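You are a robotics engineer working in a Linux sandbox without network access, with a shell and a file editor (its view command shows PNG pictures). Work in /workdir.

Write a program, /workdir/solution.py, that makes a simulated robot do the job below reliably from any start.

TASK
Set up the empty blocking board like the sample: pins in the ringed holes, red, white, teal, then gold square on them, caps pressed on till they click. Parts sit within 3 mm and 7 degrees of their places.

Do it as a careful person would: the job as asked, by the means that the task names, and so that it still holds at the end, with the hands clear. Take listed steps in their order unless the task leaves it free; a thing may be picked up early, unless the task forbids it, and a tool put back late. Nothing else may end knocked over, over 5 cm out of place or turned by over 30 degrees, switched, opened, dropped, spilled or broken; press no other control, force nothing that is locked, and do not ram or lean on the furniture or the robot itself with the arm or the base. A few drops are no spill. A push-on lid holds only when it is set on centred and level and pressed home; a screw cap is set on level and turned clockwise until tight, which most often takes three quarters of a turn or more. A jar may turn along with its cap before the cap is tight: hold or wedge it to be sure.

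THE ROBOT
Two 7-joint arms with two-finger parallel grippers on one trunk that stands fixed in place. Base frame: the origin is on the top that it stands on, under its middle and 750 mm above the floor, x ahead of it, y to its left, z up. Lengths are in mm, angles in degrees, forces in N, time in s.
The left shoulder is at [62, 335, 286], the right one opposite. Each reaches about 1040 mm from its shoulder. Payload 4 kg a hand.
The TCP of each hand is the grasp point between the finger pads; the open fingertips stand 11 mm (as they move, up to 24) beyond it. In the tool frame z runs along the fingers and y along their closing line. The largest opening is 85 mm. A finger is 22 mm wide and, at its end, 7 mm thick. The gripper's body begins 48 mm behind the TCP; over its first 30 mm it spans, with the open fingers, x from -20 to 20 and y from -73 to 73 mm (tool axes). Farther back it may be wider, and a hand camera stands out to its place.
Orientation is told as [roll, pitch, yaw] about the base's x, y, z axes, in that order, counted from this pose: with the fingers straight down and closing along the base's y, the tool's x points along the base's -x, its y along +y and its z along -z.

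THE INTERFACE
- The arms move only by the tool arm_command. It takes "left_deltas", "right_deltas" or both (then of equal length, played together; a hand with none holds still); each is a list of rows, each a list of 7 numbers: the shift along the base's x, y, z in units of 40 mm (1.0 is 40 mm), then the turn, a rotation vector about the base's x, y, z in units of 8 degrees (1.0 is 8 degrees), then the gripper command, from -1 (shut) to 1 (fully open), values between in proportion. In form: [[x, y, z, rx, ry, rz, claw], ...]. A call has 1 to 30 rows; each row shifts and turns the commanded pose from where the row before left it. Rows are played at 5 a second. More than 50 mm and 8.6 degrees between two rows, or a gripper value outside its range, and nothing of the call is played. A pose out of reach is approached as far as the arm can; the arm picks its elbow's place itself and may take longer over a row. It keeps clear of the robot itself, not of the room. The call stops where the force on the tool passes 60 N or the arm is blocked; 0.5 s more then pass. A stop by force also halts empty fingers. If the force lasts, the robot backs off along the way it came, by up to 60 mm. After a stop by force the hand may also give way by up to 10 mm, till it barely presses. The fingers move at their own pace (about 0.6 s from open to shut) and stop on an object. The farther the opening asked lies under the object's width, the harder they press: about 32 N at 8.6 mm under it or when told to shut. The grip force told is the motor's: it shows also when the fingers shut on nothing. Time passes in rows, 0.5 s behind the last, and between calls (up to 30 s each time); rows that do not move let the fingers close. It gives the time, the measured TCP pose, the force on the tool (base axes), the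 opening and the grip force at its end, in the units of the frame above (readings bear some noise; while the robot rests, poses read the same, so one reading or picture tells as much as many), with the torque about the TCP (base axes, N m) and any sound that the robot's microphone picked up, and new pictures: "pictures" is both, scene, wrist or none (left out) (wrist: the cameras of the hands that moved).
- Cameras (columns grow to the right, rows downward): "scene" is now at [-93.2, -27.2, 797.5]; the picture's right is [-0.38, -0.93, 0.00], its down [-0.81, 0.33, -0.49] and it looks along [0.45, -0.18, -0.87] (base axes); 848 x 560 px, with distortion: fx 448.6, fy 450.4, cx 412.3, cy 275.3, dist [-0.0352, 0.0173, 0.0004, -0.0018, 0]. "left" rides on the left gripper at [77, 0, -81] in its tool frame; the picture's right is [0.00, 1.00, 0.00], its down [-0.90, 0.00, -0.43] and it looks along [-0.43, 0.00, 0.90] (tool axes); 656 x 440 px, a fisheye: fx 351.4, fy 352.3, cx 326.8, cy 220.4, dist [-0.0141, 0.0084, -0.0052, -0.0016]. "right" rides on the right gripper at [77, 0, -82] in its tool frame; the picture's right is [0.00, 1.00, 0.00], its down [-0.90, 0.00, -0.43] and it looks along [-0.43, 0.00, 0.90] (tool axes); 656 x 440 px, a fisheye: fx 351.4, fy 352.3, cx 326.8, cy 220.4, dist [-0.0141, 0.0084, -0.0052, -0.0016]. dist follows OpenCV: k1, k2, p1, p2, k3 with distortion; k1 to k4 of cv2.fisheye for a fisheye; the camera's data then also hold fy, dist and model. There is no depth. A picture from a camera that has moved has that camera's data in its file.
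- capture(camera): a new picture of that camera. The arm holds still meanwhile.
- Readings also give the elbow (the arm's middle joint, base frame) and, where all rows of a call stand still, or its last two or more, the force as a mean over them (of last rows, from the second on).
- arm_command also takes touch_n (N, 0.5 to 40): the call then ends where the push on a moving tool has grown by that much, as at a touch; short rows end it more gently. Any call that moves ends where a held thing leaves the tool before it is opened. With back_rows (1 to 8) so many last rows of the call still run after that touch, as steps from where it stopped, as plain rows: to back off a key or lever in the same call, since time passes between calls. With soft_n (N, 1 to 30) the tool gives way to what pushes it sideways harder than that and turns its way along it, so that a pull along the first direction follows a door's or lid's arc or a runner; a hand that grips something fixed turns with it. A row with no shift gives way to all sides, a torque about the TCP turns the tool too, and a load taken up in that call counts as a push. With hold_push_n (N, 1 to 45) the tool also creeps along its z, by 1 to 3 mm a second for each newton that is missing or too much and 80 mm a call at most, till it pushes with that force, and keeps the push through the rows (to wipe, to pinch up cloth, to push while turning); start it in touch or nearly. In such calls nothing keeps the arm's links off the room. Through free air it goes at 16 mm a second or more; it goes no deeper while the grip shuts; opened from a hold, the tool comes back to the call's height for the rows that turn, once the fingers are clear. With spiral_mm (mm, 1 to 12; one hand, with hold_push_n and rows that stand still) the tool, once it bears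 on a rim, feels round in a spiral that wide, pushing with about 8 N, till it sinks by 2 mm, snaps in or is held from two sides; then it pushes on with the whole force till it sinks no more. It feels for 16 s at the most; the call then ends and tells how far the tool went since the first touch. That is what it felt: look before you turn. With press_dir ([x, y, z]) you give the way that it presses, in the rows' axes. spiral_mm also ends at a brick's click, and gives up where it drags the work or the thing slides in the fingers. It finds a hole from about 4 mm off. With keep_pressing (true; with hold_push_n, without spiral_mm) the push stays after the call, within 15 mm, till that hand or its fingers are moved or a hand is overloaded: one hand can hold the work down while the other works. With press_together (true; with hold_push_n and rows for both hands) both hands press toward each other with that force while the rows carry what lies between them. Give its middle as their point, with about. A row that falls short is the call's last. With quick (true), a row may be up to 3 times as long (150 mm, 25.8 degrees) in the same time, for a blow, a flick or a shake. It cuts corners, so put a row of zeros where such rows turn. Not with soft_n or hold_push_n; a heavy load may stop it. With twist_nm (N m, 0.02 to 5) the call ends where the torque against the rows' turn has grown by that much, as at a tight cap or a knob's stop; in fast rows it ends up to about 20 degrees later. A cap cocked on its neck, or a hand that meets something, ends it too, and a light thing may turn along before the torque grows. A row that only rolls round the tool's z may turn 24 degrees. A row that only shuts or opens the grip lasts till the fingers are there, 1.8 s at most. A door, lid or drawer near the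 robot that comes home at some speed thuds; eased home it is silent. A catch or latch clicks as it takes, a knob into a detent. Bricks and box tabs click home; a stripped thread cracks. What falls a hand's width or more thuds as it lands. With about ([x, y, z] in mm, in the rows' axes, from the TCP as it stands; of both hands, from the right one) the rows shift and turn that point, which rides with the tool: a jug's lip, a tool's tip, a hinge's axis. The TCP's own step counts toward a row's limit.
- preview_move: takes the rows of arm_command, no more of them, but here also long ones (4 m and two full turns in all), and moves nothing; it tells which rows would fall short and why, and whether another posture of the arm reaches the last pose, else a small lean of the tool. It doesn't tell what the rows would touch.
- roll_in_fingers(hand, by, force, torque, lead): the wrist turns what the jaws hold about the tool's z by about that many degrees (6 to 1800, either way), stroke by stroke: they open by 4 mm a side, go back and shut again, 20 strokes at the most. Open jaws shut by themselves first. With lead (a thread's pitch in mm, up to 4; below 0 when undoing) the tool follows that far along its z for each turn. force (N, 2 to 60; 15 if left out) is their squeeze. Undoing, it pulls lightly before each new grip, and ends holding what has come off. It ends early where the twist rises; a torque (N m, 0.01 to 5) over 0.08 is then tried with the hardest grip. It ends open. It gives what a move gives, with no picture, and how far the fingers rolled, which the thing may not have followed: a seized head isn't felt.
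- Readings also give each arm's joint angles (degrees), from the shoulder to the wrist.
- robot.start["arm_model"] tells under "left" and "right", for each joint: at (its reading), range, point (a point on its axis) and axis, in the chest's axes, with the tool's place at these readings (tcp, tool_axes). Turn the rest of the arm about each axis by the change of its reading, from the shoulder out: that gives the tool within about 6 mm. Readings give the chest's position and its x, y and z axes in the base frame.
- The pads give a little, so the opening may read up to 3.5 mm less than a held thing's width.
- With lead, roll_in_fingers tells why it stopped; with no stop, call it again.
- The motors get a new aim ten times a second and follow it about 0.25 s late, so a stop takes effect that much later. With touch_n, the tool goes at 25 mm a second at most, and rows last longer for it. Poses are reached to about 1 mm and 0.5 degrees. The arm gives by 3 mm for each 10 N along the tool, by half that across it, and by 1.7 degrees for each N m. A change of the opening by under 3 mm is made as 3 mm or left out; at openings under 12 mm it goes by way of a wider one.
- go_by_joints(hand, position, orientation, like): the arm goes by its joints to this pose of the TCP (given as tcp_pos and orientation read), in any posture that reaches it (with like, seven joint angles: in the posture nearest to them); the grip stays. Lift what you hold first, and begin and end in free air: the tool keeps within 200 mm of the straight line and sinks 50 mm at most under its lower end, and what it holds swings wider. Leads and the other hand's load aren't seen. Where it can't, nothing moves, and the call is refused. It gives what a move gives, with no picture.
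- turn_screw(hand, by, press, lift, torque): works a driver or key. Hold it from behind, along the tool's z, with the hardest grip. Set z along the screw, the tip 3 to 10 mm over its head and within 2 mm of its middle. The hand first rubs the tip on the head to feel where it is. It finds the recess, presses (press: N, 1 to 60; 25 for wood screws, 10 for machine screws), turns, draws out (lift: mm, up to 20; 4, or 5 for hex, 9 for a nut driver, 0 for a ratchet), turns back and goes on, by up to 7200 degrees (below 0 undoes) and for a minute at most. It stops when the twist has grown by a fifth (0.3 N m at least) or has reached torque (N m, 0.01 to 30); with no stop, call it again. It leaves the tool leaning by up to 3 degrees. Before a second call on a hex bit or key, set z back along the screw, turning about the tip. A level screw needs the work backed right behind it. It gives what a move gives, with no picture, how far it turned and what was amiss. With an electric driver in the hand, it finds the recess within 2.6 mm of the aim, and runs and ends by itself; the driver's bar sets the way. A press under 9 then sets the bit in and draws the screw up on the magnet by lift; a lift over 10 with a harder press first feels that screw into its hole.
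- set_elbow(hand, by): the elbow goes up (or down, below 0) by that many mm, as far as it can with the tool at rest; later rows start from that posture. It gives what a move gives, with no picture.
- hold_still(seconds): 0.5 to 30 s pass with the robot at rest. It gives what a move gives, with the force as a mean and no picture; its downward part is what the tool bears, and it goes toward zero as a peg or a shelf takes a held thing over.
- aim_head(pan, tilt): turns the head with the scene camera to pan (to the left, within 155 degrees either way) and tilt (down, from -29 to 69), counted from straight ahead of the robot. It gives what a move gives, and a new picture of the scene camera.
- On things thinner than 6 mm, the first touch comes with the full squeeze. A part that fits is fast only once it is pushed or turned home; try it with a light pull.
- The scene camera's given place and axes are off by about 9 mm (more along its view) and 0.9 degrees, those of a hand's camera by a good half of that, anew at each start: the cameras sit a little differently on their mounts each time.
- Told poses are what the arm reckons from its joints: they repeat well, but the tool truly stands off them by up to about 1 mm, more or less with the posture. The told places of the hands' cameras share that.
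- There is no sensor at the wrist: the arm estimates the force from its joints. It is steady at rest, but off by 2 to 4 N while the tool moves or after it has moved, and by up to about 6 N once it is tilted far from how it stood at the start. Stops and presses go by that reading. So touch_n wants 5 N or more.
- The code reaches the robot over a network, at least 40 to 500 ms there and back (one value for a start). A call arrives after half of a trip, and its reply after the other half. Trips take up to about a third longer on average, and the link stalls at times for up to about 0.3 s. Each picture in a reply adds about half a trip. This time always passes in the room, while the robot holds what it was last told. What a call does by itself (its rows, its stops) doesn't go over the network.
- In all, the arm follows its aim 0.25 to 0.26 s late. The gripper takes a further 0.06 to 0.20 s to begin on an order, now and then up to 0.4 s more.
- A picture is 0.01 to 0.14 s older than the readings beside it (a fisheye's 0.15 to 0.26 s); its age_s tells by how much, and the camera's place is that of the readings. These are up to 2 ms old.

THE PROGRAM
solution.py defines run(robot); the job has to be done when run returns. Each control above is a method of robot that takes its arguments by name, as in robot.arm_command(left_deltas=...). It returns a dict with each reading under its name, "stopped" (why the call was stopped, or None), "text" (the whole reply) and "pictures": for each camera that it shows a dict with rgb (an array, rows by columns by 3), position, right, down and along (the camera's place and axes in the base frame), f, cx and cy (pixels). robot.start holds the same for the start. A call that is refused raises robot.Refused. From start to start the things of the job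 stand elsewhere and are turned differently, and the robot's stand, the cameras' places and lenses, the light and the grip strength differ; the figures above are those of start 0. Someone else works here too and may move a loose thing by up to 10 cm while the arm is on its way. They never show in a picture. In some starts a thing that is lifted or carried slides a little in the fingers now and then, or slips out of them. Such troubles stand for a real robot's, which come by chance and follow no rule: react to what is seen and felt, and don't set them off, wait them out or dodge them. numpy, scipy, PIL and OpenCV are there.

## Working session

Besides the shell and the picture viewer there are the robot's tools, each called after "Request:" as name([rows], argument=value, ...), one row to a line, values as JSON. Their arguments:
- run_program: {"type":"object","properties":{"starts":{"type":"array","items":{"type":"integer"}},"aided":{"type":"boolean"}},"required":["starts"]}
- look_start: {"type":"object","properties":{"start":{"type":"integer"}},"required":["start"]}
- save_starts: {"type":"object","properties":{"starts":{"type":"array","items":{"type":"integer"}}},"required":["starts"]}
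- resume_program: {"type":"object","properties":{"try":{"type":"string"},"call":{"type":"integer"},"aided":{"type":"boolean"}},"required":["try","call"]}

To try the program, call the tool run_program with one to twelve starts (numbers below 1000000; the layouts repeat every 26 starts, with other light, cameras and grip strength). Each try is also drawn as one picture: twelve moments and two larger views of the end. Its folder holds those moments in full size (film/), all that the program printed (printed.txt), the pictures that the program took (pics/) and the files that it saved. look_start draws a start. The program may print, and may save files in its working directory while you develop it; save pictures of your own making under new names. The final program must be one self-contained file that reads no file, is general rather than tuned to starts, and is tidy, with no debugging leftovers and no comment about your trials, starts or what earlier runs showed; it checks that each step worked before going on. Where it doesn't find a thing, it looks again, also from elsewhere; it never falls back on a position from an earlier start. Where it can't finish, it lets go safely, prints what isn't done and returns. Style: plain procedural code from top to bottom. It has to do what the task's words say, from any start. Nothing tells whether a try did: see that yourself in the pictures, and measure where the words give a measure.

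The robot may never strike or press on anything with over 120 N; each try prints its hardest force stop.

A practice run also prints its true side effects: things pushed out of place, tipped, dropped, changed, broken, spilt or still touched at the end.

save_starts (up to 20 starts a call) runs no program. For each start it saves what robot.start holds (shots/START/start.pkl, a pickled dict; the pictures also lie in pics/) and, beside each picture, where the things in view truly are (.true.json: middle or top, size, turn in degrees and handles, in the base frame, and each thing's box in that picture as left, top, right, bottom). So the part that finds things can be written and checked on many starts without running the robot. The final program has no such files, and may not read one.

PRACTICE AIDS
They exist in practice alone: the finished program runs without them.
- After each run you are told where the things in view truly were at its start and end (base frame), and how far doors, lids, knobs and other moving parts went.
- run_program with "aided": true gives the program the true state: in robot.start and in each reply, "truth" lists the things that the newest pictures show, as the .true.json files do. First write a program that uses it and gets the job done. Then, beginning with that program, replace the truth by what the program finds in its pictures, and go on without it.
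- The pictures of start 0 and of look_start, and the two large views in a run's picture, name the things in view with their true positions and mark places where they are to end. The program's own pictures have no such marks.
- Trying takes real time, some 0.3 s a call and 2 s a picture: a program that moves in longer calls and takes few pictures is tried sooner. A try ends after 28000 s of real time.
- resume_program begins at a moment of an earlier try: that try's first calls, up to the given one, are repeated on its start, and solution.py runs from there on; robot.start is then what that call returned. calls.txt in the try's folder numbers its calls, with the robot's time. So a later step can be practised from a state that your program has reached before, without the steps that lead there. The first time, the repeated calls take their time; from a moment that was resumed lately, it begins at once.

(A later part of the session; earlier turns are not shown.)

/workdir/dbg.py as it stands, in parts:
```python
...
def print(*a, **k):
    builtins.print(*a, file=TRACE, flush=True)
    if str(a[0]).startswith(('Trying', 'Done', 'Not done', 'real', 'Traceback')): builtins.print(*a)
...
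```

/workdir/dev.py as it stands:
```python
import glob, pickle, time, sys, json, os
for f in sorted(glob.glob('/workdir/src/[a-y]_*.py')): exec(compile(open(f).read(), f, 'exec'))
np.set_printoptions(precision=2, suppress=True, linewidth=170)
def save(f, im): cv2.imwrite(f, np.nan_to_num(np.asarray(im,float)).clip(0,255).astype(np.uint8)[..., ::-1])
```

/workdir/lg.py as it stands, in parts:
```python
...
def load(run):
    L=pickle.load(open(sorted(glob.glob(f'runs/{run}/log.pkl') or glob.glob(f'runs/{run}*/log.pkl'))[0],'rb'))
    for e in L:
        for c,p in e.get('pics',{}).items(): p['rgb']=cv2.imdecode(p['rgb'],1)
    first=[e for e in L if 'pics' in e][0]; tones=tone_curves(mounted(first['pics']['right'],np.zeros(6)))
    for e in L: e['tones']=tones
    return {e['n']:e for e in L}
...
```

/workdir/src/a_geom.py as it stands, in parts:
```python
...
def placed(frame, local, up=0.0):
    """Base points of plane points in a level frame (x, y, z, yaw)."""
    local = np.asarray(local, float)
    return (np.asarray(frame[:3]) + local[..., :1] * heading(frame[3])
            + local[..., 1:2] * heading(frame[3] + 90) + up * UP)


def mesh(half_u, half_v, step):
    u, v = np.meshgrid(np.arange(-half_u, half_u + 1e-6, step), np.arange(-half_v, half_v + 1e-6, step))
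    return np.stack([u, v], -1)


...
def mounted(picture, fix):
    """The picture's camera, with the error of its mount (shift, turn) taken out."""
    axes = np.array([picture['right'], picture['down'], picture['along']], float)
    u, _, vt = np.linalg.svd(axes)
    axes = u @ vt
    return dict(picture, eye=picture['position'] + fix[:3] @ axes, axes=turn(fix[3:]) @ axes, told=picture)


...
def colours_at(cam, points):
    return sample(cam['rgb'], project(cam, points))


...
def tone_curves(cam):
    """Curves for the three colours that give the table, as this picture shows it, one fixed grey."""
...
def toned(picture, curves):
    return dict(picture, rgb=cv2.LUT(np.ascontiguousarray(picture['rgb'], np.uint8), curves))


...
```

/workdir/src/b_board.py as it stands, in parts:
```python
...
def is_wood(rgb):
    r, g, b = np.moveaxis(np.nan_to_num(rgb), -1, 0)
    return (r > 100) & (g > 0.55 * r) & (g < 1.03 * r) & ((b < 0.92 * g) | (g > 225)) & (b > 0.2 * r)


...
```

Request:
run_program(starts=[601,602,603,604,605,606,607,608,609,610,611,612])

```text
start 601: the program ran to its end; ended at 784 s after 491 calls; force stops 0; side effects: none; picture: runs/031_start601/film.png
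truly, at the start (base frame, mm): blocking board middle [385.0, -194.0, 11.0], turned -42.0 degrees; blocking pin middle [541.0, -97.0, 36.0], turned 61.0 degrees; blocking pin middle [563.0, -58.0, 36.0], turned 61.0 degrees; blocking pin middle [585.0, -19.0, 36.0], turned 61.0 degrees; blocking pin middle [607.0, 20.0, 36.0], turned 61.0 degrees; granny square middle [192.0, -369.0, 19.0], turned 59.0 degrees; granny square middle [315.0, -337.0, 19.0], turned 59.0 degrees; granny square middle [269.0, -415.0, 19.0], turned 59.0 degrees; granny square middle [238.0, -291.0, 19.0], turned 59.0 degrees; pin cap middle [414.0, 80.0, 7.0], turned -179.0 degrees; pin cap middle [709.0, 74.0, 7.0], turned 86.0 degrees; pin cap middle [284.0, -32.0, 7.0], turned 40.0 degrees; pin cap middle [418.0, -93.0, 7.0], turned -55.0 degrees; rubber stamp middle [382.0, 28.0, 39.0], turned 45.0 degrees; kitchen scale middle [460.0, 219.0, 9.0], turned 45.0 degrees; kitchen scale tare button middle [559.0, 197.0, 19.0], slid to -0.0 (shut 0.0, open 2.0)
truly, at the end (base frame, mm): blocking board middle [385.0, -194.0, 11.0], turned -42.0 degrees; blocking pin middle [412.0, -192.0, 38.0], turned 61.0 degrees; blocking pin middle [386.0, -220.0, 38.0], turned 61.0 degrees; blocking pin middle [383.0, -167.0, 38.0], turned 46.0 degrees; blocking pin middle [358.0, -195.0, 38.0], turned 60.0 degrees; granny square middle [385.0, -194.0, 25.0], turned 48.0 degrees; granny square middle [385.0, -194.0, 31.0], turned 138.0 degrees; granny square middle [386.0, -194.0, 37.0], turned 138.0 degrees; granny square middle [385.0, -193.0, 43.0], turned 138.0 degrees; pin cap middle [358.0, -195.0, 70.0], turned 172.0 degrees; pin cap middle [383.0, -167.0, 69.0], turned 142.0 degrees;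 pin cap middle [412.0, -192.0, 69.0], turned 141.0 degrees; pin cap middle [386.0, -220.0, 70.0], turned 98.0 degrees; zero key middle [260.0, -72.0, 25.0], slid to -0.0 (shut 0.0, open 2.0); count key middle [232.0, -100.0, 25.0], slid to -0.0 (shut 0.0, open 2.0); row counter middle [233.0, -78.0, 12.0], turned 45.0 degrees
truly, parts that move: kitchen scale tare button slides from 0 (shut) to 2 (open) mm: -0 at the start, -0 to -0 on the way, -0 at the end; press lever turns from 0 (shut) to 65 (open) degrees: -0 at the start, -0 to -0 on the way, -0 at the end; zero key slides from 0 (shut) to 2 (open) mm: -0 at the start, -0 to -0 on the way, -0 at the end; count key slides from 0 (shut) to 2 (open) mm: -0 at the start, -0 to -0 on the way, -0 at the end
Done: the board is set up like the sample.

start 602: the program ran to its end; ended at 936 s after 484 calls; force stops 0; side effects: none; picture: runs/031_start602/film.png
truly, at the start (base frame, mm): blocking board middle [424.0, -184.0, 11.0], turned 90.0 degrees; blocking pin middle [538.0, -115.0, 36.0], turned 30.0 degrees; blocking pin middle [577.0, -93.0, 36.0], turned 30.0 degrees; blocking pin middle [616.0, -70.0, 36.0], turned 30.0 degrees; blocking pin middle [655.0, -47.0, 36.0], turned 30.0 degrees; granny square middle [193.0, -358.0, 19.0], turned 61.0 degrees; granny square middle [315.0, -323.0, 19.0], turned 61.0 degrees; granny square middle [271.0, -401.0, 19.0], turned 61.0 degrees; granny square middle [236.0, -279.0, 19.0], turned 61.0 degrees; pin cap middle [423.0, -37.0, 7.0], turned -92.0 degrees; pin cap middle [348.0, -61.0, 7.0], turned -72.0 degrees; pin cap middle [451.0, -304.0, 7.0], turned 133.0 degrees; pin cap middle [537.0, -254.0, 7.0], turned -92.0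 degrees; rubber stamp middle [382.0, 28.0, 39.0], turned 45.0 degrees; pin rack middle [597.0, -81.0, 10.0], turned 30.0 degrees; kitchen scale tare button middle [559.0, 197.0, 19.0], slid to -0.0 (shut 0.0, open 2.0)
truly, at the end (base frame, mm): blocking board middle [425.0, -184.0, 11.0], turned 90.0 degrees; blocking pin middle [444.0, -203.0, 38.0], turned 30.0 degrees; blocking pin middle [406.0, -203.0, 38.0], turned 30.0 degrees; blocking pin middle [444.0, -165.0, 38.0], turned 30.0 degrees; blocking pin middle [406.0, -165.0, 38.0], turned 31.0 degrees; granny square middle [425.0, -184.0, 25.0], turned 0.0 degrees; granny square middle [425.0, -185.0, 31.0], turned -1.0 degrees; granny square middle [426.0, -184.0, 37.0], turned 90.0 degrees; granny square middle [426.0, -184.0, 43.0], turned 0.0 degrees; pin cap middle [407.0, -164.0, 69.0], turned 140.0 degrees; pin cap middle [444.0, -165.0, 69.0], turned 139.0 degrees; pin cap middle [444.0, -203.0, 69.0], turned 95.0 degrees; pin cap middle [406.0, -203.0, 69.0], turned 107.0 degrees; zero key middle [260.0, -72.0, 25.0], slid to -0.0 (shut 0.0, open 2.0); rubber stamp middle [382.0, 28.0, 39.0], turned 45.0 degrees; count key middle [232.0, -100.0, 25.0], slid to -0.0 (shut 0.0, open 2.0)
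truly, parts that move: kitchen scale tare button slides from 0 (shut) to 2 (open) mm: -0 at the start, -0 to -0 on the way, -0 at the end; press lever turns from 0 (shut) to 65 (open) degrees: -0 at the start, -0 to -0 on the way, -0 at the end; zero key slides from 0 (shut) to 2 (open) mm: -0 at the start, -0 to -0 on the way, -0 at the end; count key slides from 0 (shut) to 2 (open) mm: -0 at the start, -0 to -0 on the way, -0 at the end
Done: the board is set up like the sample.

start 603: the program ran to its end; ended at 720 s after 478 calls; force stops 0; side effects: none; picture: runs/031_start603/film.png
truly, at the start (base frame, mm): blocking board middle [365.0, -173.0, 11.0], turned -84.0 degrees; blocking pin middle [494.0, -103.0, 36.0], turned 22.0 degrees; blocking pin middle [535.0, -86.0, 36.0], turned 22.0 degrees; blocking pin middle [577.0, -69.0, 36.0], turned 22.0 degrees; blocking pin middle [618.0, -52.0, 36.0], turned 22.0 degrees; granny square middle [175.0, -372.0, 19.0], turned 56.0 degrees; granny square middle [299.0, -346.0, 19.0], turned 56.0 degrees; granny square middle [250.0, -421.0, 19.0], turned 56.0 degrees; granny square middle [224.0, -297.0, 19.0], turned 56.0 degrees; pin cap middle [733.0, 20.0, 7.0], turned -78.0 degrees; pin cap middle [634.0, 33.0, 7.0], turned 9.0 degrees; pin cap middle [524.0, 86.0, 7.0], turned 10.0 degrees; pin cap middle [674.0, 1.0, 7.0], turned 139.0 degrees; rubber stamp middle [382.0, 28.0, 39.0], turned 45.0 degrees; kitchen scale middle [460.0, 219.0, 9.0], turned 45.0 degrees; kitchen scale tare button middle [559.0, 197.0, 19.0], slid to -0.0 (shut 0.0, open 2.0)
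truly, at the end (base frame, mm): blocking board middle [365.0, -173.0, 11.0], turned -84.0 degrees; blocking pin middle [386.0, -190.0, 38.0], turned 51.0 degrees; blocking pin middle [348.0, -194.0, 38.0], turned 22.0 degrees; blocking pin middle [382.0, -153.0, 38.0], turned 10.0 degrees; granny square middle [366.0, -173.0, 25.0], turned 6.0 degrees; granny square middle [366.0, -173.0, 31.0], turned 6.0 degrees; granny square middle [366.0, -173.0, 37.0], turned 6.0 degrees; granny square middle [366.0, -173.0, 43.0], turned 6.0 degrees; pin cap middle [345.0, -156.0, 69.0], turned 101.0 degrees; pin cap middle [348.0, -194.0, 69.0], turned 144.0 degrees; pin cap middle [386.0, -190.0, 69.0], turned 112.0 degrees; pin cap middle [382.0, -153.0, 69.0], turned 146.0 degrees; zero key middle [260.0, -72.0, 25.0], slid to -0.0 (shut 0.0, open 2.0); count key middle [232.0, -100.0, 25.0], slid to -0.0 (shut 0.0, open 2.0); row counter middle [233.0, -78.0, 12.0], turned 45.0 degrees; rubber stamp middle [382.0, 28.0, 39.0], turned 45.0 degrees
truly, parts that move: kitchen scale tare button slides from 0 (shut) to 2 (open) mm: -0 at the start, -0 to -0 on the way, -0 at the end; press lever turns from 0 (shut) to 65 (open) degrees: -0 at the start, -0 to -0 on the way, -0 at the end; zero key slides from 0 (shut) to 2 (open) mm: -0 at the start, -0 to -0 on the way, -0 at the end; count key slides from 0 (shut) to 2 (open) mm: -0 at the start, -0 to -0 on the way, -0 at the end
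Done: the board is set up like the sample.

start 604: the program ran to its end; ended at 925 s after 487 calls; force stops 0; side effects: none; picture: runs/031_start604/film.png
truly, at the start (base frame, mm): blocking board middle [435.0, -237.0, 11.0], turned -78.0 degrees; blocking pin middle [488.0, -18.0, 36.0], turned 33.0 degrees; blocking pin middle [526.0, 6.0, 36.0], turned 33.0 degrees; blocking pin middle [564.0, 31.0, 36.0], turned 33.0 degrees; blocking pin middle [602.0, 55.0, 36.0], turned 33.0 degrees; granny square middle [219.0, -392.0, 19.0], turned 81.0 degrees; granny square middle [322.0, -317.0, 19.0], turned 81.0 degrees; granny square middle [307.0, -406.0, 19.0], turned 81.0 degrees; granny square middle [233.0, -303.0, 19.0], turned 81.0 degrees; pin cap middle [314.0, -53.0, 7.0], turned -49.0 degrees; pin cap middle [331.0, -161.0, 7.0], turned -117.0 degrees; pin cap middle [354.0, -29.0, 7.0], turned 131.0 degrees; pin cap middle [626.0, -4.0, 7.0], turned -13.0 degrees; rubber stamp middle [382.0, 28.0, 39.0], turned 45.0 degrees; pin rack middle [545.0, 18.0, 10.0], turned 33.0 degrees; kitchen scale middle [460.0, 219.0, 9.0], turned 45.0 degrees
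truly, at the end (base frame, mm): blocking board middle [435.0, -237.0, 11.0], turned -78.0 degrees; blocking pin middle [458.0, -252.0, 38.0], turned 31.0 degrees; blocking pin middle [420.0, -259.0, 38.0], turned -1.0 degrees; blocking pin middle [450.0, -214.0, 38.0], turned 32.0 degrees; blocking pin middle [413.0, -222.0, 38.0], turned 32.0 degrees; granny square middle [436.0, -237.0, 25.0], turned 11.0 degrees; granny square middle [436.0, -237.0, 31.0], turned 101.0 degrees; granny square middle [436.0, -237.0, 37.0], turned 101.0 degrees; granny square middle [436.0, -237.0, 43.0], turned 11.0 degrees; pin cap middle [420.0, -259.0, 69.0], turned 85.0 degrees; pin cap middle [458.0, -252.0, 69.0], turned 100.0 degrees; pin cap middle [451.0, -214.0, 69.0], turned 133.0 degrees; pin cap middle [414.0, -222.0, 69.0], turned 96.0 degrees; drying stand middle [270.0, -354.0, 8.0], turned 81.0 degrees; zero key middle [260.0, -72.0, 25.0], slid to -0.0 (shut 0.0, open 2.0); count key middle [232.0, -100.0, 25.0], slid to -0.0 (shut 0.0, open 2.0)
truly, parts that move: press lever turns from 0 (shut) to 65 (open) degrees: -0 at the start, -0 to -0 on the way, -0 at the end; zero key slides from 0 (shut) to 2 (open) mm: -0 at the start, -0 to -0 on the way, -0 at the end; count key slides from 0 (shut) to 2 (open) mm: -0 at the start, -0 to -0 on the way, -0 at the end; kitchen scale tare button slides from 0 (shut) to 2 (open) mm: -0 at the start, -0 to -0 on the way, -0 at the end
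Done: the board is set up like the sample.

start 605: the program ran to its end; ended at 915 s after 501 calls; force stops 0; side effects: none; picture: runs/031_start605/film.png
truly, at the start (base frame, mm): blocking board middle [395.0, -221.0, 11.0], turned -17.0 degrees; blocking pin middle [469.0, -50.0, 36.0], turned 49.0 degrees; blocking pin middle [498.0, -16.0, 36.0], turned 49.0 degrees; blocking pin middle [528.0, 18.0, 36.0], turned 49.0 degrees; blocking pin middle [558.0, 51.0, 36.0], turned 49.0 degrees; granny square middle [208.0, -401.0, 19.0], turned 60.0 degrees; granny square middle [331.0, -368.0, 19.0], turned 60.0 degrees; granny square middle [286.0, -446.0, 19.0], turned 60.0 degrees; granny square middle [253.0, -323.0, 19.0], turned 60.0 degrees; pin cap middle [479.0, -151.0, 7.0], turned 82.0 degrees; pin cap middle [615.0, -161.0, 7.0], turned 171.0 degrees; pin cap middle [657.0, -84.0, 7.0], turned -119.0 degrees; pin cap middle [529.0, -86.0, 7.0], turned -62.0 degrees; pin rack middle [513.0, 1.0, 10.0], turned 49.0 degrees; rubber stamp middle [382.0, 28.0, 39.0], turned 45.0 degrees; kitchen scale tare button middle [559.0, 197.0, 19.0], slid to -0.0 (shut 0.0, open 2.0)
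truly, at the end (base frame, mm): blocking board middle [395.0, -221.0, 11.0], turned -17.0 degrees; blocking pin middle [407.0, -244.0, 38.0], turned 50.0 degrees; blocking pin middle [371.0, -233.0, 38.0], turned 49.0 degrees; blocking pin middle [383.0, -197.0, 38.0], turned 49.0 degrees; granny square middle [395.0, -220.0, 25.0], turned -18.0 degrees; granny square middle [395.0, -220.0, 31.0], turned -18.0 degrees; granny square middle [395.0, -221.0, 37.0], turned 73.0 degrees; granny square middle [395.0, -220.0, 43.0], turned -17.0 degrees; pin cap middle [407.0, -244.0, 69.0], turned 101.0 degrees; pin cap middle [371.0, -233.0, 70.0], turned 148.0 degrees; pin cap middle [384.0, -196.0, 69.0], turned 135.0 degrees; pin cap middle [418.0, -208.0, 69.0], turned 132.0 degrees; zero key middle [260.0, -72.0, 25.0], slid to -0.0 (shut 0.0, open 2.0); count key middle [232.0, -100.0, 25.0], slid to -0.0 (shut 0.0, open 2.0); row counter middle [233.0, -78.0, 12.0], turned 45.0 degrees; sample board middle [169.0, -204.0, 39.0], turned 34.0 degrees
truly, parts that move: kitchen scale tare button slides from 0 (shut) to 2 (open) mm: -0 at the start, -0 to -0 on the way, -0 at the end; zero key slides from 0 (shut) to 2 (open) mm: -0 at the start, -0 to -0 on the way, -0 at the end; count key slides from 0 (shut) to 2 (open) mm: -0 at the start, -0 to -0 on the way, -0 at the end; press lever turns from 0 (shut) to 65 (open) degrees: -0 at the start, -0 to -0 on the way, -0 at the end
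Done: the board is set up like the sample.

start 606: the program ran to its end; ended at 740 s after 501 calls; force stops 0; side effects: none; picture: runs/031_start606/film.png
truly, at the start (base frame, mm): blocking board middle [356.0, -164.0, 11.0], turned 48.0 degrees; blocking pin middle [452.0, -92.0, 36.0], turned 39.0 degrees; blocking pin middle [487.0, -64.0, 36.0], turned 39.0 degrees; blocking pin middle [522.0, -36.0, 36.0], turned 39.0 degrees; blocking pin middle [557.0, -8.0, 36.0], turned 39.0 degrees; granny square middle [192.0, -323.0, 19.0], turned 23.0 degrees; granny square middle [310.0, -372.0, 19.0], turned 23.0 degrees; granny square middle [227.0, -406.0, 19.0], turned 23.0 degrees; granny square middle [275.0, -289.0, 19.0], turned 23.0 degrees; pin cap middle [418.0, -348.0, 7.0], turned -80.0 degrees; pin cap middle [626.0, -169.0, 7.0], turned -130.0 degrees; pin cap middle [630.0, -1.0, 7.0], turned -54.0 degrees; pin cap middle [471.0, -256.0, 7.0], turned 46.0 degrees; rubber stamp middle [382.0, 28.0, 39.0], turned 45.0 degrees; zero key middle [260.0, -72.0, 25.0], slid to -0.0 (shut 0.0, open 2.0); count key middle [232.0, -100.0, 25.0], slid to -0.0 (shut 0.0, open 2.0)
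truly, at the end (base frame, mm): blocking board middle [356.0, -164.0, 11.0], turned 48.0 degrees; blocking pin middle [357.0, -191.0, 38.0], turned 39.0 degrees; blocking pin middle [383.0, -163.0, 38.0], turned 14.0 degrees; blocking pin middle [329.0, -165.0, 38.0], turned 38.0 degrees; blocking pin middle [355.0, -137.0, 38.0], turned 39.0 degrees; granny square middle [356.0, -163.0, 25.0], turned 138.0 degrees; granny square middle [356.0, -163.0, 31.0], turned 48.0 degrees; granny square middle [356.0, -164.0, 37.0], turned 49.0 degrees; granny square middle [356.0, -163.0, 43.0], turned 49.0 degrees; pin cap middle [383.0, -163.0, 69.0], turned 145.0 degrees; pin cap middle [329.0, -165.0, 69.0], turned 111.0 degrees; pin cap middle [354.0, -137.0, 70.0], turned 152.0 degrees; pin cap middle [357.0, -191.0, 70.0], turned 149.0 degrees; zero key middle [260.0, -72.0, 25.0], slid to -0.0 (shut 0.0, open 2.0); count key middle [232.0, -100.0, 25.0], slid to -0.0 (shut 0.0, open 2.0); row counter middle [233.0, -78.0, 12.0], turned 45.0 degrees
truly, parts that move: zero key slides from 0 (shut) to 2 (open) mm: -0 at the start, -0 to -0 on the way, -0 at the end; count key slides from 0 (shut) to 2 (open) mm: -0 at the start, -0 to -0 on the way, -0 at the end; press ram slides from 0 (shut) to 24 (open) mm: -0 at the start, -0 to -0 on the way, -0 at the end; press lever turns from 0 (shut) to 65 (open) degrees: -0 at the start, -0 to -0 on the way, -0 at the end; kitchen scale tare button slides from 0 (shut) to 2 (open) mm: -0 at the start, -0 to -0 on the way, -0 at the end
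Trying again: the cap is upside down.
Done: the board is set up like the sample.

start 607: the program ran to its end; ended at 831 s after 472 calls; force stops 0; side effects: none; picture: runs/031_start607/film.png
truly, at the start (base frame, mm): blocking board middle [356.0, -158.0, 11.0], turned 96.0 degrees; blocking pin middle [506.0, -59.0, 36.0], turned 49.0 degrees; blocking pin middle [536.0, -25.0, 36.0], turned 49.0 degrees; blocking pin middle [566.0, 9.0, 36.0], turned 49.0 degrees; blocking pin middle [596.0, 43.0, 36.0], turned 49.0 degrees; granny square middle [187.0, -344.0, 19.0], turned 66.0 degrees; granny square middle [306.0, -299.0, 19.0], turned 66.0 degrees; granny square middle [269.0, -381.0, 19.0], turned 66.0 degrees; granny square middle [224.0, -262.0, 19.0], turned 66.0 degrees; pin cap middle [602.0, -160.0, 7.0], turned 3.0 degrees; pin cap middle [655.0, 103.0, 7.0], turned 122.0 degrees; pin cap middle [462.0, 60.0, 7.0], turned -82.0 degrees; pin cap middle [438.0, -236.0, 7.0], turned -34.0 degrees; pin rack middle [551.0, -8.0, 10.0], turned 49.0 degrees; kitchen scale tare button middle [559.0, 197.0, 19.0], slid to -0.0 (shut 0.0, open 2.0); rubber stamp middle [382.0, 28.0, 39.0], turned 45.0 degrees
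truly, at the end (base frame, mm): blocking board middle [356.0, -158.0, 11.0], turned 96.0 degrees; blocking pin middle [377.0, -175.0, 38.0], turned 49.0 degrees; blocking pin middle [339.0, -179.0, 38.0], turned 48.0 degrees; blocking pin middle [372.0, -137.0, 38.0], turned 48.0 degrees; blocking pin middle [335.0, -142.0, 38.0], turned 49.0 degrees; granny square middle [356.0, -158.0, 25.0], turned 6.0 degrees; granny square middle [356.0, -158.0, 31.0], turned 6.0 degrees; granny square middle [356.0, -158.0, 37.0], turned 6.0 degrees; granny square middle [356.0, -158.0, 43.0], turned 6.0 degrees; pin cap middle [339.0, -179.0, 69.0], turned 153.0 degrees; pin cap middle [335.0, -141.0, 69.0], turned 148.0 degrees; pin cap middle [373.0, -137.0, 69.0], turned 115.0 degrees; pin cap middle [377.0, -175.0, 69.0], turned 99.0 degrees; zero key middle [260.0, -72.0, 25.0], slid to -0.0 (shut 0.0, open 2.0); count key middle [232.0, -100.0, 25.0], slid to -0.0 (shut 0.0, open 2.0); row counter middle [233.0, -78.0, 12.0], turned 45.0 degrees
truly, parts that move: kitchen scale tare button slides from 0 (shut) to 2 (open) mm: -0 at the start, -0 to -0 on the way, -0 at the end; press ram slides from 0 (shut) to 24 (open) mm: -0 at the start, -0 to -0 on the way, -0 at the end; zero key slides from 0 (shut) to 2 (open) mm: -0 at the start, -0 to -0 on the way, -0 at the end; count key slides from 0 (shut) to 2 (open) mm: -0 at the start, -0 to -0 on the way, -0 at the end; press lever turns from 0 (shut) to 65 (open) degrees: -0 at the start, -0 to -0 on the way, -0 at the end
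Done: the board is set up like the sample.

start 608: the program ran to its end; ended at 690 s after 470 calls; force stops 0; side effects: none; picture: runs/031_start608/film.png
truly, at the start (base frame, mm): blocking board middle [406.0, -210.0, 11.0], turned 136.0 degrees; blocking pin middle [477.0, -78.0, 36.0], turned 53.0 degrees; blocking pin middle [504.0, -42.0, 36.0], turned 53.0 degrees; blocking pin middle [531.0, -6.0, 36.0], turned 53.0 degrees; blocking pin middle [558.0, 30.0, 36.0], turned 53.0 degrees; granny square middle [219.0, -365.0, 19.0], turned 65.0 degrees; granny square middle [339.0, -321.0, 19.0], turned 65.0 degrees; granny square middle [301.0, -403.0, 19.0], turned 65.0 degrees; granny square middle [257.0, -283.0, 19.0], turned 65.0 degrees; pin cap middle [482.0, 46.0, 7.0], turned 58.0 degrees; pin cap middle [634.0, -25.0, 7.0], turned 60.0 degrees; pin cap middle [468.0, -148.0, 7.0], turned -81.0 degrees; pin cap middle [671.0, 62.0, 7.0], turned -14.0 degrees; rubber stamp middle [382.0, 28.0, 39.0], turned 45.0 degrees; pin rack middle [518.0, -24.0, 10.0], turned 53.0 degrees; drying stand middle [279.0, -343.0, 8.0], turned 65.0 degrees
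truly, at the end (base frame, mm): blocking board middle [406.0, -210.0, 11.0], turned 136.0 degrees; blocking pin middle [433.0, -210.0, 38.0], turned 53.0 degrees; blocking pin middle [406.0, -237.0, 38.0], turned 53.0 degrees; blocking pin middle [406.0, -183.0, 38.0], turned 53.0 degrees; blocking pin middle [379.0, -210.0, 38.0], turned 53.0 degrees; granny square middle [406.0, -210.0, 25.0], turned 47.0 degrees; granny square middle [407.0, -210.0, 31.0], turned 137.0 degrees; granny square middle [407.0, -210.0, 37.0], turned 137.0 degrees; granny square middle [407.0, -210.0, 43.0], turned 137.0 degrees; pin cap middle [433.0, -210.0, 70.0], turned 137.0 degrees; pin cap middle [379.0, -210.0, 69.0], turned 137.0 degrees; pin cap middle [406.0, -237.0, 69.0], turned 102.0 degrees; pin cap middle [406.0, -183.0, 70.0], turned 136.0 degrees; zero key middle [260.0, -72.0, 25.0], slid to -0.0 (shut 0.0, open 2.0); count key middle [232.0, -100.0, 25.0], slid to -0.0 (shut 0.0, open 2.0); drying stand middle [279.0, -343.0, 8.0], turned 65.0 degrees
truly, parts that move: zero key slides from 0 (shut) to 2 (open) mm: -0 at the start, -0 to -0 on the way, -0 at the end; count key slides from 0 (shut) to 2 (open) mm: -0 at the start, -0 to -0 on the way, -0 at the end; kitchen scale tare button slides from 0 (shut) to 2 (open) mm: -0 at the start, -0 to -0 on the way, -0 at the end; press lever turns from 0 (shut) to 65 (open) degrees: -0 at the start, -0 to -0 on the way, -0 at the end
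Done: the board is set up like the sample.

start 609: the program ran to its end; ended at 178 s after 94 calls; force stops 0; side effects: none; picture: runs/031_start609/film.png
truly, at the start (base frame, mm): blocking board middle [449.0, -255.0, 11.0], turned 65.0 degrees; blocking pin middle [490.0, -109.0, 36.0], turned 50.0 degrees; blocking pin middle [518.0, -75.0, 36.0], turned 50.0 degrees; blocking pin middle [547.0, -40.0, 36.0], turned 50.0 degrees; blocking pin middle [576.0, -6.0, 36.0], turned 50.0 degrees; granny square middle [230.0, -375.0, 19.0], turned 45.0 degrees; granny square middle [358.0, -376.0, 19.0], turned 45.0 degrees; granny square middle [294.0, -439.0, 19.0], turned 45.0 degrees; granny square middle [294.0, -312.0, 19.0], turned 45.0 degrees; pin cap middle [232.0, -176.0, 7.0], turned -85.0 degrees; pin cap middle [643.0, 91.0, 7.0], turned 146.0 degrees; pin cap middle [340.0, -154.0, 7.0], turned -55.0 degrees; pin cap middle [557.0, -226.0, 7.0], turned 130.0 degrees; pin rack middle [533.0, -57.0, 10.0], turned 50.0 degrees; rubber stamp middle [382.0, 28.0, 39.0], turned 45.0 degrees; kitchen scale tare button middle [559.0, 197.0, 19.0], slid to -0.0 (shut 0.0, open 2.0)
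truly, at the end (base frame, mm): blocking board middle [449.0, -255.0, 11.0], turned 65.0 degrees; blocking pin middle [490.0, -109.0, 36.0], turned 50.0 degrees; blocking pin middle [518.0, -75.0, 36.0], turned 50.0 degrees; blocking pin middle [547.0, -40.0, 36.0], turned 50.0 degrees; blocking pin middle [576.0, -6.0, 36.0], turned 50.0 degrees; granny square middle [230.0, -375.0, 19.0], turned 45.0 degrees; granny square middle [358.0, -376.0, 19.0], turned 45.0 degrees; granny square middle [294.0, -439.0, 19.0], turned 45.0 degrees; granny square middle [294.0, -312.0, 19.0], turned 45.0 degrees; pin cap middle [232.0, -176.0, 7.0], turned -85.0 degrees; pin cap middle [643.0, 91.0, 7.0], turned 146.0 degrees; pin cap middle [340.0, -154.0, 7.0], turned -55.0 degrees; pin cap middle [557.0, -226.0, 7.0], turned 130.0 degrees; zero key middle [260.0, -72.0, 25.0], slid to -0.0 (shut 0.0, open 2.0); count key middle [232.0, -100.0, 25.0], slid to -0.0 (shut 0.0, open 2.0); row counter middle [233.0, -78.0, 12.0], turned 45.0 degrees
truly, parts that move: kitchen scale tare button slides from 0 (shut) to 2 (open) mm: -0 at the start, -0 to -0 on the way, -0 at the end; press lever turns from 0 (shut) to 65 (open) degrees: -0 at the start, -0 to -0 on the way, -0 at the end; zero key slides from 0 (shut) to 2 (open) mm: -0 at the start, -0 to -0 on the way, -0 at the end; count key slides from 0 (shut) to 2 (open) mm: -0 at the start, -0 to -0 on the way, -0 at the end
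Trying again: the rack was not found.
Trying again: the rack was not found.
Not done: finding the rack, pin 1, pin 2, pin 3, pin 4, the red square, the white square, the teal square, the gold square, cap 1, cap 2, cap 3, cap 4, the last check (the rack was not found).

start 610: the program ran to its end; ended at 905 s after 455 calls; force stops 0; side effects: none; picture: runs/031_start610/film.png
truly, at the start (base frame, mm): blocking board middle [356.0, -184.0, 11.0], turned 158.0 degrees; blocking pin middle [500.0, -102.0, 36.0], turned 43.0 degrees; blocking pin middle [533.0, -71.0, 36.0], turned 43.0 degrees; blocking pin middle [566.0, -41.0, 36.0], turned 43.0 degrees; blocking pin middle [599.0, -10.0, 36.0], turned 43.0 degrees; granny square middle [193.0, -337.0, 19.0], turned 42.0 degrees; granny square middle [320.0, -343.0, 19.0], turned 42.0 degrees; granny square middle [253.0, -403.0, 19.0], turned 42.0 degrees; granny square middle [259.0, -276.0, 19.0], turned 42.0 degrees; pin cap middle [457.0, -266.0, 7.0], turned -95.0 degrees; pin cap middle [597.0, -195.0, 7.0], turned -72.0 degrees; pin cap middle [365.0, -54.0, 7.0], turned -169.0 degrees; pin cap middle [447.0, 69.0, 7.0], turned -38.0 degrees; rubber stamp middle [382.0, 28.0, 39.0], turned 45.0 degrees; zero key middle [260.0, -72.0, 25.0], slid to -0.0 (shut 0.0, open 2.0); count key middle [232.0, -100.0, 25.0], slid to -0.0 (shut 0.0, open 2.0)
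truly, at the end (base frame, mm): blocking board middle [357.0, -185.0, 11.0], turned 158.0 degrees; blocking pin middle [367.0, -210.0, 38.0], turned 42.0 degrees; blocking pin middle [381.0, -174.0, 38.0], turned 43.0 degrees; blocking pin middle [332.0, -195.0, 38.0], turned 42.0 degrees; blocking pin middle [346.0, -160.0, 38.0], turned 43.0 degrees; granny square middle [357.0, -185.0, 25.0], turned 68.0 degrees; granny square middle [357.0, -185.0, 31.0], turned 68.0 degrees; granny square middle [357.0, -185.0, 37.0], turned 158.0 degrees; granny square middle [357.0, -185.0, 43.0], turned 158.0 degrees; pin cap middle [367.0, -210.0, 69.0], turned 111.0 degrees; pin cap middle [332.0, -195.0, 69.0], turned 113.0 degrees; pin cap middle [381.0, -174.0, 69.0], turned 145.0 degrees; pin cap middle [347.0, -160.0, 70.0], turned 109.0 degrees; zero key middle [260.0, -72.0, 25.0], slid to -0.0 (shut 0.0, open 2.0); count key middle [232.0, -100.0, 25.0], slid to -0.0 (shut 0.0, open 2.0); row counter middle [233.0, -78.0, 12.0], turned 45.0 degrees
truly, parts that move: zero key slides from 0 (shut) to 2 (open) mm: -0 at the start, -0 to -0 on the way, -0 at the end; count key slides from 0 (shut) to 2 (open) mm: -0 at the start, -0 to -0 on the way, -0 at the end; kitchen scale tare button slides from 0 (shut) to 2 (open) mm: -0 at the start, -0 to -0 on the way, -0 at the end; press lever turns from 0 (shut) to 65 (open) degrees: -0 at the start, -0 to -0 on the way, -0 at the end
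Done: the board is set up like the sample.

start 611: the program ran to its end; ended at 714 s after 459 calls; force stops 0; side effects: none; picture: runs/031_start611/film.png
truly, at the start (base frame, mm): blocking board middle [444.0, -227.0, 11.0], turned -41.0 degrees; blocking pin middle [459.0, -41.0, 36.0], turned 35.0 degrees; blocking pin middle [496.0, -15.0, 36.0], turned 35.0 degrees; blocking pin middle [533.0, 12.0, 36.0], turned 35.0 degrees; blocking pin middle [569.0, 38.0, 36.0], turned 35.0 degrees; granny square middle [212.0, -347.0, 19.0], turned 74.0 degrees; granny square middle [323.0, -286.0, 19.0], turned 74.0 degrees; granny square middle [298.0, -372.0, 19.0], turned 74.0 degrees; granny square middle [237.0, -261.0, 19.0], turned 74.0 degrees; pin cap middle [584.0, -105.0, 7.0], turned 105.0 degrees; pin cap middle [355.0, -166.0, 7.0], turned 66.0 degrees; pin cap middle [709.0, 19.0, 7.0], turned 0.0 degrees; pin cap middle [612.0, -60.0, 7.0], turned -166.0 degrees; pin rack middle [514.0, -1.0, 10.0], turned 35.0 degrees; rubber stamp middle [382.0, 28.0, 39.0], turned 45.0 degrees; kitchen scale tare button middle [559.0, 197.0, 19.0], slid to -0.0 (shut 0.0, open 2.0)
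truly, at the end (base frame, mm): blocking board middle [445.0, -227.0, 11.0], turned -41.0 degrees; blocking pin middle [446.0, -253.0, 38.0], turned 37.0 degrees; blocking pin middle [471.0, -225.0, 38.0], turned 35.0 degrees; blocking pin middle [418.0, -228.0, 38.0], turned 35.0 degrees; blocking pin middle [443.0, -200.0, 38.0], turned 35.0 degrees; granny square middle [445.0, -226.0, 25.0], turned 49.0 degrees; granny square middle [445.0, -227.0, 31.0], turned 139.0 degrees; granny square middle [445.0, -226.0, 37.0], turned 139.0 degrees; granny square middle [445.0, -226.0, 43.0], turned 139.0 degrees; pin cap middle [471.0, -225.0, 69.0], turned 100.0 degrees; pin cap middle [446.0, -253.0, 69.0], turned 138.0 degrees; pin cap middle [443.0, -200.0, 70.0], turned 100.0 degrees; pin cap middle [418.0, -228.0, 69.0], turned 138.0 degrees; drying stand middle [267.0, -316.0, 8.0], turned 74.0 degrees; zero key middle [260.0, -72.0, 25.0], slid to -0.0 (shut 0.0, open 2.0); pin rack middle [512.0, -3.0, 10.0], turned 35.0 degrees
truly, parts that move: kitchen scale tare button slides from 0 (shut) to 2 (open) mm: -0 at the start, -0 to -0 on the way, -0 at the end; zero key slides from 0 (shut) to 2 (open) mm: -0 at the start, -0 to -0 on the way, -0 at the end; count key slides from 0 (shut) to 2 (open) mm: -0 at the start, -0 to -0 on the way, -0 at the end; press lever turns from 0 (shut) to 65 (open) degrees: -0 at the start, -0 to -0 on the way, -0 at the end
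Done: the board is set up like the sample.

start 612: the program ran to its end; ended at 208 s after 131 calls; force stops 0; side effects: none; picture: runs/031_start612/film.png
truly, at the start (base frame, mm): blocking board middle [387.0, -139.0, 11.0], turned -47.0 degrees; blocking pin middle [475.0, -22.0, 36.0], turned 41.0 degrees; blocking pin middle [509.0, 7.0, 36.0], turned 41.0 degrees; blocking pin middle [542.0, 37.0, 36.0], turned 41.0 degrees; blocking pin middle [576.0, 67.0, 36.0], turned 41.0 degrees; granny square middle [186.0, -360.0, 19.0], turned 49.0 degrees; granny square middle [313.0, -352.0, 19.0], turned 49.0 degrees; granny square middle [254.0, -419.0, 19.0], turned 49.0 degrees; granny square middle [246.0, -292.0, 19.0], turned 49.0 degrees; pin cap middle [573.0, -74.0, 7.0], turned -174.0 degrees; pin cap middle [514.0, -140.0, 7.0], turned -107.0 degrees; pin cap middle [552.0, -164.0, 7.0], turned -107.0 degrees; pin cap middle [431.0, -259.0, 7.0], turned -36.0 degrees; pin rack middle [525.0, 22.0, 10.0], turned 41.0 degrees; kitchen scale tare button middle [559.0, 197.0, 19.0], slid to -0.0 (shut 0.0, open 2.0); rubber stamp middle [382.0, 28.0, 39.0], turned 45.0 degrees
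truly, at the end (base frame, mm): blocking board middle [387.0, -139.0, 11.0], turned -47.0 degrees; blocking pin middle [475.0, -22.0, 36.0], turned 41.0 degrees; blocking pin middle [509.0, 7.0, 36.0], turned 41.0 degrees; blocking pin middle [542.0, 37.0, 36.0], turned 41.0 degrees; blocking pin middle [576.0, 67.0, 36.0], turned 41.0 degrees; granny square middle [186.0, -360.0, 19.0], turned 49.0 degrees; granny square middle [313.0, -352.0, 19.0], turned 49.0 degrees; granny square middle [254.0, -419.0, 19.0], turned 49.0 degrees; granny square middle [246.0, -292.0, 19.0], turned 49.0 degrees; pin cap middle [573.0, -74.0, 7.0], turned -174.0 degrees; pin cap middle [514.0, -140.0, 7.0], turned -107.0 degrees; pin cap middle [552.0, -164.0, 7.0], turned -107.0 degrees; pin cap middle [431.0, -259.0, 7.0], turned -36.0 degrees; bead cup middle [368.0, 438.0, 30.0], turned 45.0 degrees; pin rack middle [525.0, 22.0, 10.0], turned 41.0 degrees; drying stand middle [250.0, -356.0, 8.0], turned 49.0 degrees
truly, parts that move: kitchen scale tare button slides from 0 (shut) to 2 (open) mm: -0 at the start, -0 to -0 on the way, -0 at the end; zero key slides from 0 (shut) to 2 (open) mm: -0 at the start, -0 to -0 on the way, -0 at the end; count key slides from 0 (shut) to 2 (open) mm: -0 at the start, -0 to -0 on the way, -0 at the end; press lever turns from 0 (shut) to 65 (open) degrees: -0 at the start, -0 to -0 on the way, -0 at the end
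Trying again: the rack was not found.
Trying again: the rack was not found.
Not done: finding the rack, pin 1, pin 2, pin 3, pin 4, the red square, the white square, the teal square, the gold square, cap 1, cap 2, cap 3, cap 4, the last check (the rack was not found).
```

```bash
cd /workdir; ls runs/031_start609 runs/031_start609/pics | head -70 | tr '\n' ' '; echo; cat runs/031_start609/pics/$(ls runs/031_start609/pics | grep json | tail -1); sed -n 30,45p runs/031_start609/calls.txt | cut -c1-200; cat > t34.py <<'E'
from dev import *
def pics(run):
    out=[]
    for f in sorted(glob.glob(f'runs/{run}/pics/*right.png')):
        j=json.load(open(f[:-4]+'.json')); j['rgb']=cv2.imread(f)[...,::-1].copy(); out.append((f.split('/')[-1],j))
    return out
if __name__=='__main__':
  ims=[]
  for run in ('031_start609','031_start612'):
    P=pics(run); print(len(P),[p[0][:3] for p in P])
    ims.append(np.hstack([cv2.resize(p['rgb'],None,fx=.5,fy=.5,interpolation=cv2.INTER_AREA) for _,p in P[10:14]]))
    ims.append(np.hstack([cv2.resize(p['rgb'],None,fx=.5,fy=.5,interpolation=cv2.INTER_AREA) for _,p in P[14:18]]))
  save('/tmp/a.png',np.vstack(ims))
E
python t34.py
```

```text
runs/031_start609: calls.txt film film.png pics printed.txt solution.py  runs/031_start609/pics: 000_left.json 000_left.png 000_right.json 000_right.png 000_scene.json 000_scene.png 007_right.json 007_right.png 012_right.json 012_right.png 017_right.json 017_right.png 021_right.json 021_right.png 026_right.json 026_right.png 029_right.json 029_right.png 033_right.json 033_right.png 038_right.json 038_right.png 042_right.json 042_right.png 047_right.json 047_right.png 052_right.json 052_right.png 057_right.json 057_right.png 062_right.json 062_right.png 066_right.json 066_right.png 072_right.json 072_right.png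 077_right.json 077_right.png 082_right.json 082_right.png 086_right.json 086_right.png 091_right.json 091_right.png 096_right.json 096_right.png 101_right.json 101_right.png 106_right.json 106_right.png 110_right.json 110_right.png 115_right.json 115_right.png 
{"position": [296.4, -61.6, 382.8], "right": [0.3387, -0.9409, 0.0026], "down": [-0.9367, -0.337, 0.0954], "along": [-0.0889, -0.0347, -0.9954], "f": 351.4, "cx": 326.8, "cy": 220.4, "fy": 352.3, "dist": [-0.0141, 0.0084, -0.0052, -0.0016], "model": "fisheye", "age_s": 0.171}30 53.1 s arm_command
31 53.2 s capture
32 53.6 s preview_move
33 56.7 s arm_command
34 56.8 s capture
35 59.4 s preview_move
36 59.5 s preview_move
37 62.2 s arm_command
38 62.2 s capture
39 63.9 s preview_move
40 72.0 s go_by_joints
41 73.4 s arm_command
42 73.5 s capture
43 75.7 s preview_move
44 83.1 s go_by_joints
45 84.5 s arm_command
25 ['000', '007', '012', '017', '021', '026', '029', '033', '038', '042', '047', '052', '057', '062', '066', '072', '077', '082', '086', '091', '096', '101', '106', '110', '115']
34 ['000', '007', '012', '017', '021', '024', '028', '031', '035', '038', '043', '048', '054', '059', '064', '069', '074', '079', '083', '088', '095', '100', '104', '109', '114', '118', '123', '127', '134', '139', '143', '148', '152', '157']
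```

View /tmp/a.png

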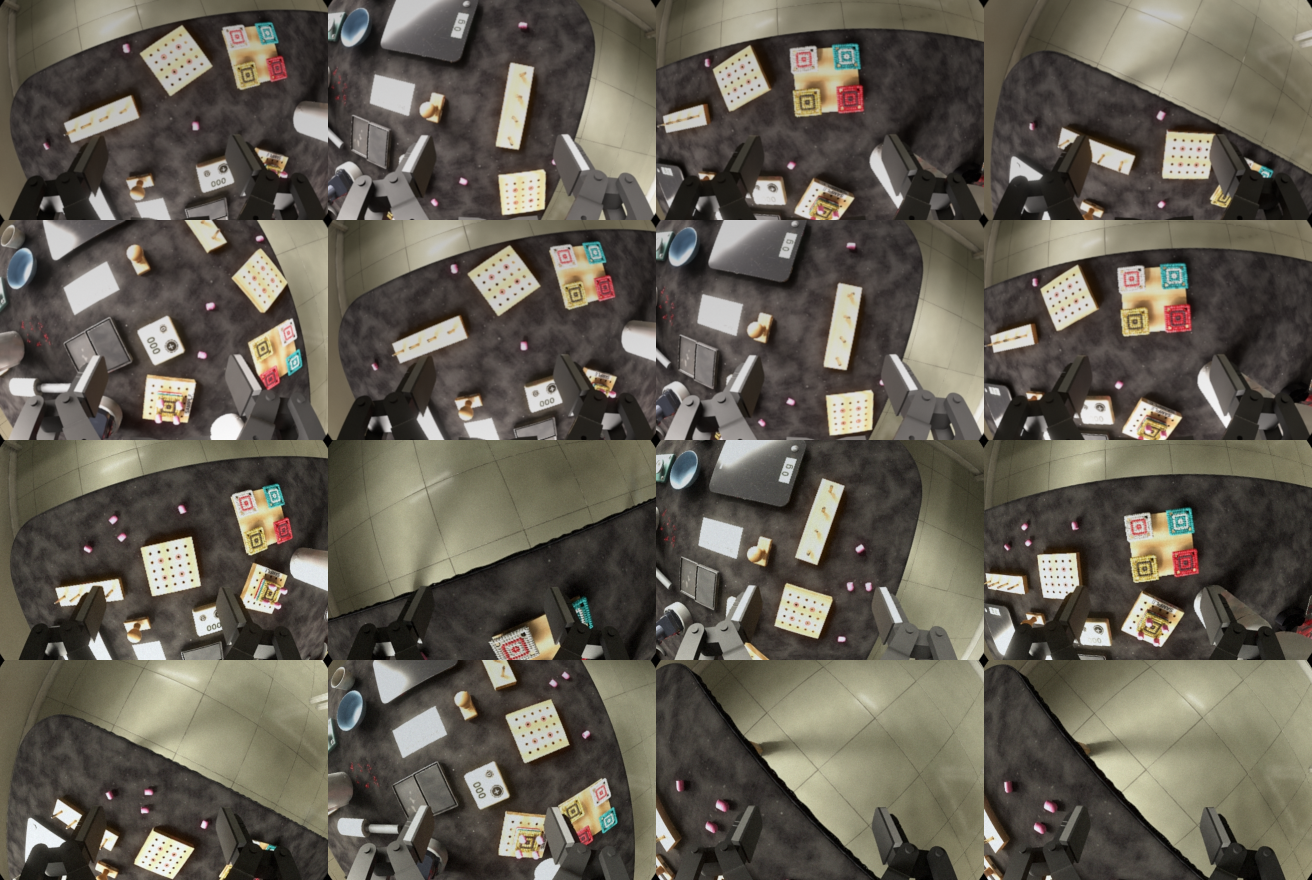

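```bash
cd /workdir; cat > t35.py <<'E'
from t34 import *
ims=[]
for run,k,rack in (('031_start609',11,[533,-57,20,50]),('031_start612',12,[525,22,20,41])):
    P=pics(run); tones=tone_curves(mounted(P[1][1],np.zeros(6)))
    raw=mounted(P[k][1],np.zeros(6)); cam=mounted(toned(P[k][1],tones),np.zeros(6))
    pts=placed(rack,mesh(80,18,4))
    for c in (raw,cam):
        v=colours_at(c,pts).reshape(-1,3); print(run,np.percentile(v,[10,50,90],axis=0).round().tolist(),is_wood(v).mean(), np.percentile(c['rgb'].reshape(-1,3),99.8,axis=0))
    print(tones[0,[30,50,100,170,210,230,255]].tolist())
    ims.append(np.hstack([cam['rgb'],np.repeat(255*is_wood(cam['rgb'].astype(float))[...,None],3,-1)]))
save('/tmp/a.png',np.vstack(ims))
E
python t35.py; grep -n "is_wood" src/*.py | cut -c1-170
```

```text
031_start609 [[208.0, 197.0, 157.0], [213.0, 211.0, 189.0], [217.0, 217.0, 206.0]] 0.6487804878048781 [234. 231. 224.]
031_start609 [[201.0, 197.0, 161.0], [206.0, 211.0, 192.0], [211.0, 217.0, 209.0]] 0.43902439024390244 [231. 231. 226.]
[[28, 30, 31], [46, 50, 51], [92, 100, 102], [157, 170, 174], [203, 210, 212], [226, 230, 231], [255, 255, 255]]
031_start612 [[204.0, 199.0, 155.0], [209.0, 212.0, 191.0], [212.0, 217.0, 207.0]] 0.6073170731707317 [221. 224. 224.]
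031_start612 [[205.0, 203.0, 168.0], [210.0, 215.0, 201.0], [213.0, 220.0, 215.0]] 0.3073170731707317 [221. 226. 229.]
[[34, 35, 37], [55, 56, 59], [104, 107, 112], [170, 175, 183], [211, 213, 217], [230, 232, 234], [255, 255, 255]]
src/b_board.py:5:def is_wood(rgb):
src/b_board.py:41:                wood = is_wood(colours_at(cam, placed(frame, mesh(48, 48, 12)))).mean()
src/c_rack.py:56:    return best_rectangle(is_wood(colours_at(cam, spots)), spots, RACK_HALF, np.arange(0, 180, 4), 12.0)
src/f_rod.py:25:    change = np.tanh(np.where(is_wood(then), np.maximum(-excess[..., 0], 1.5 * greyer), np.linalg.norm(excess, axis=-1)) / 45)
src/f_rod.py:94:    if not is_wood(behind).any():
src/f_rod.py:96:    wood = np.median(behind[is_wood(behind)], axis=0)
src/r_caps.py:127:    wood = is_wood(colours_at(cam, placed([*middle, 0], mesh(13, 13, 2), -CAP_R)))
```

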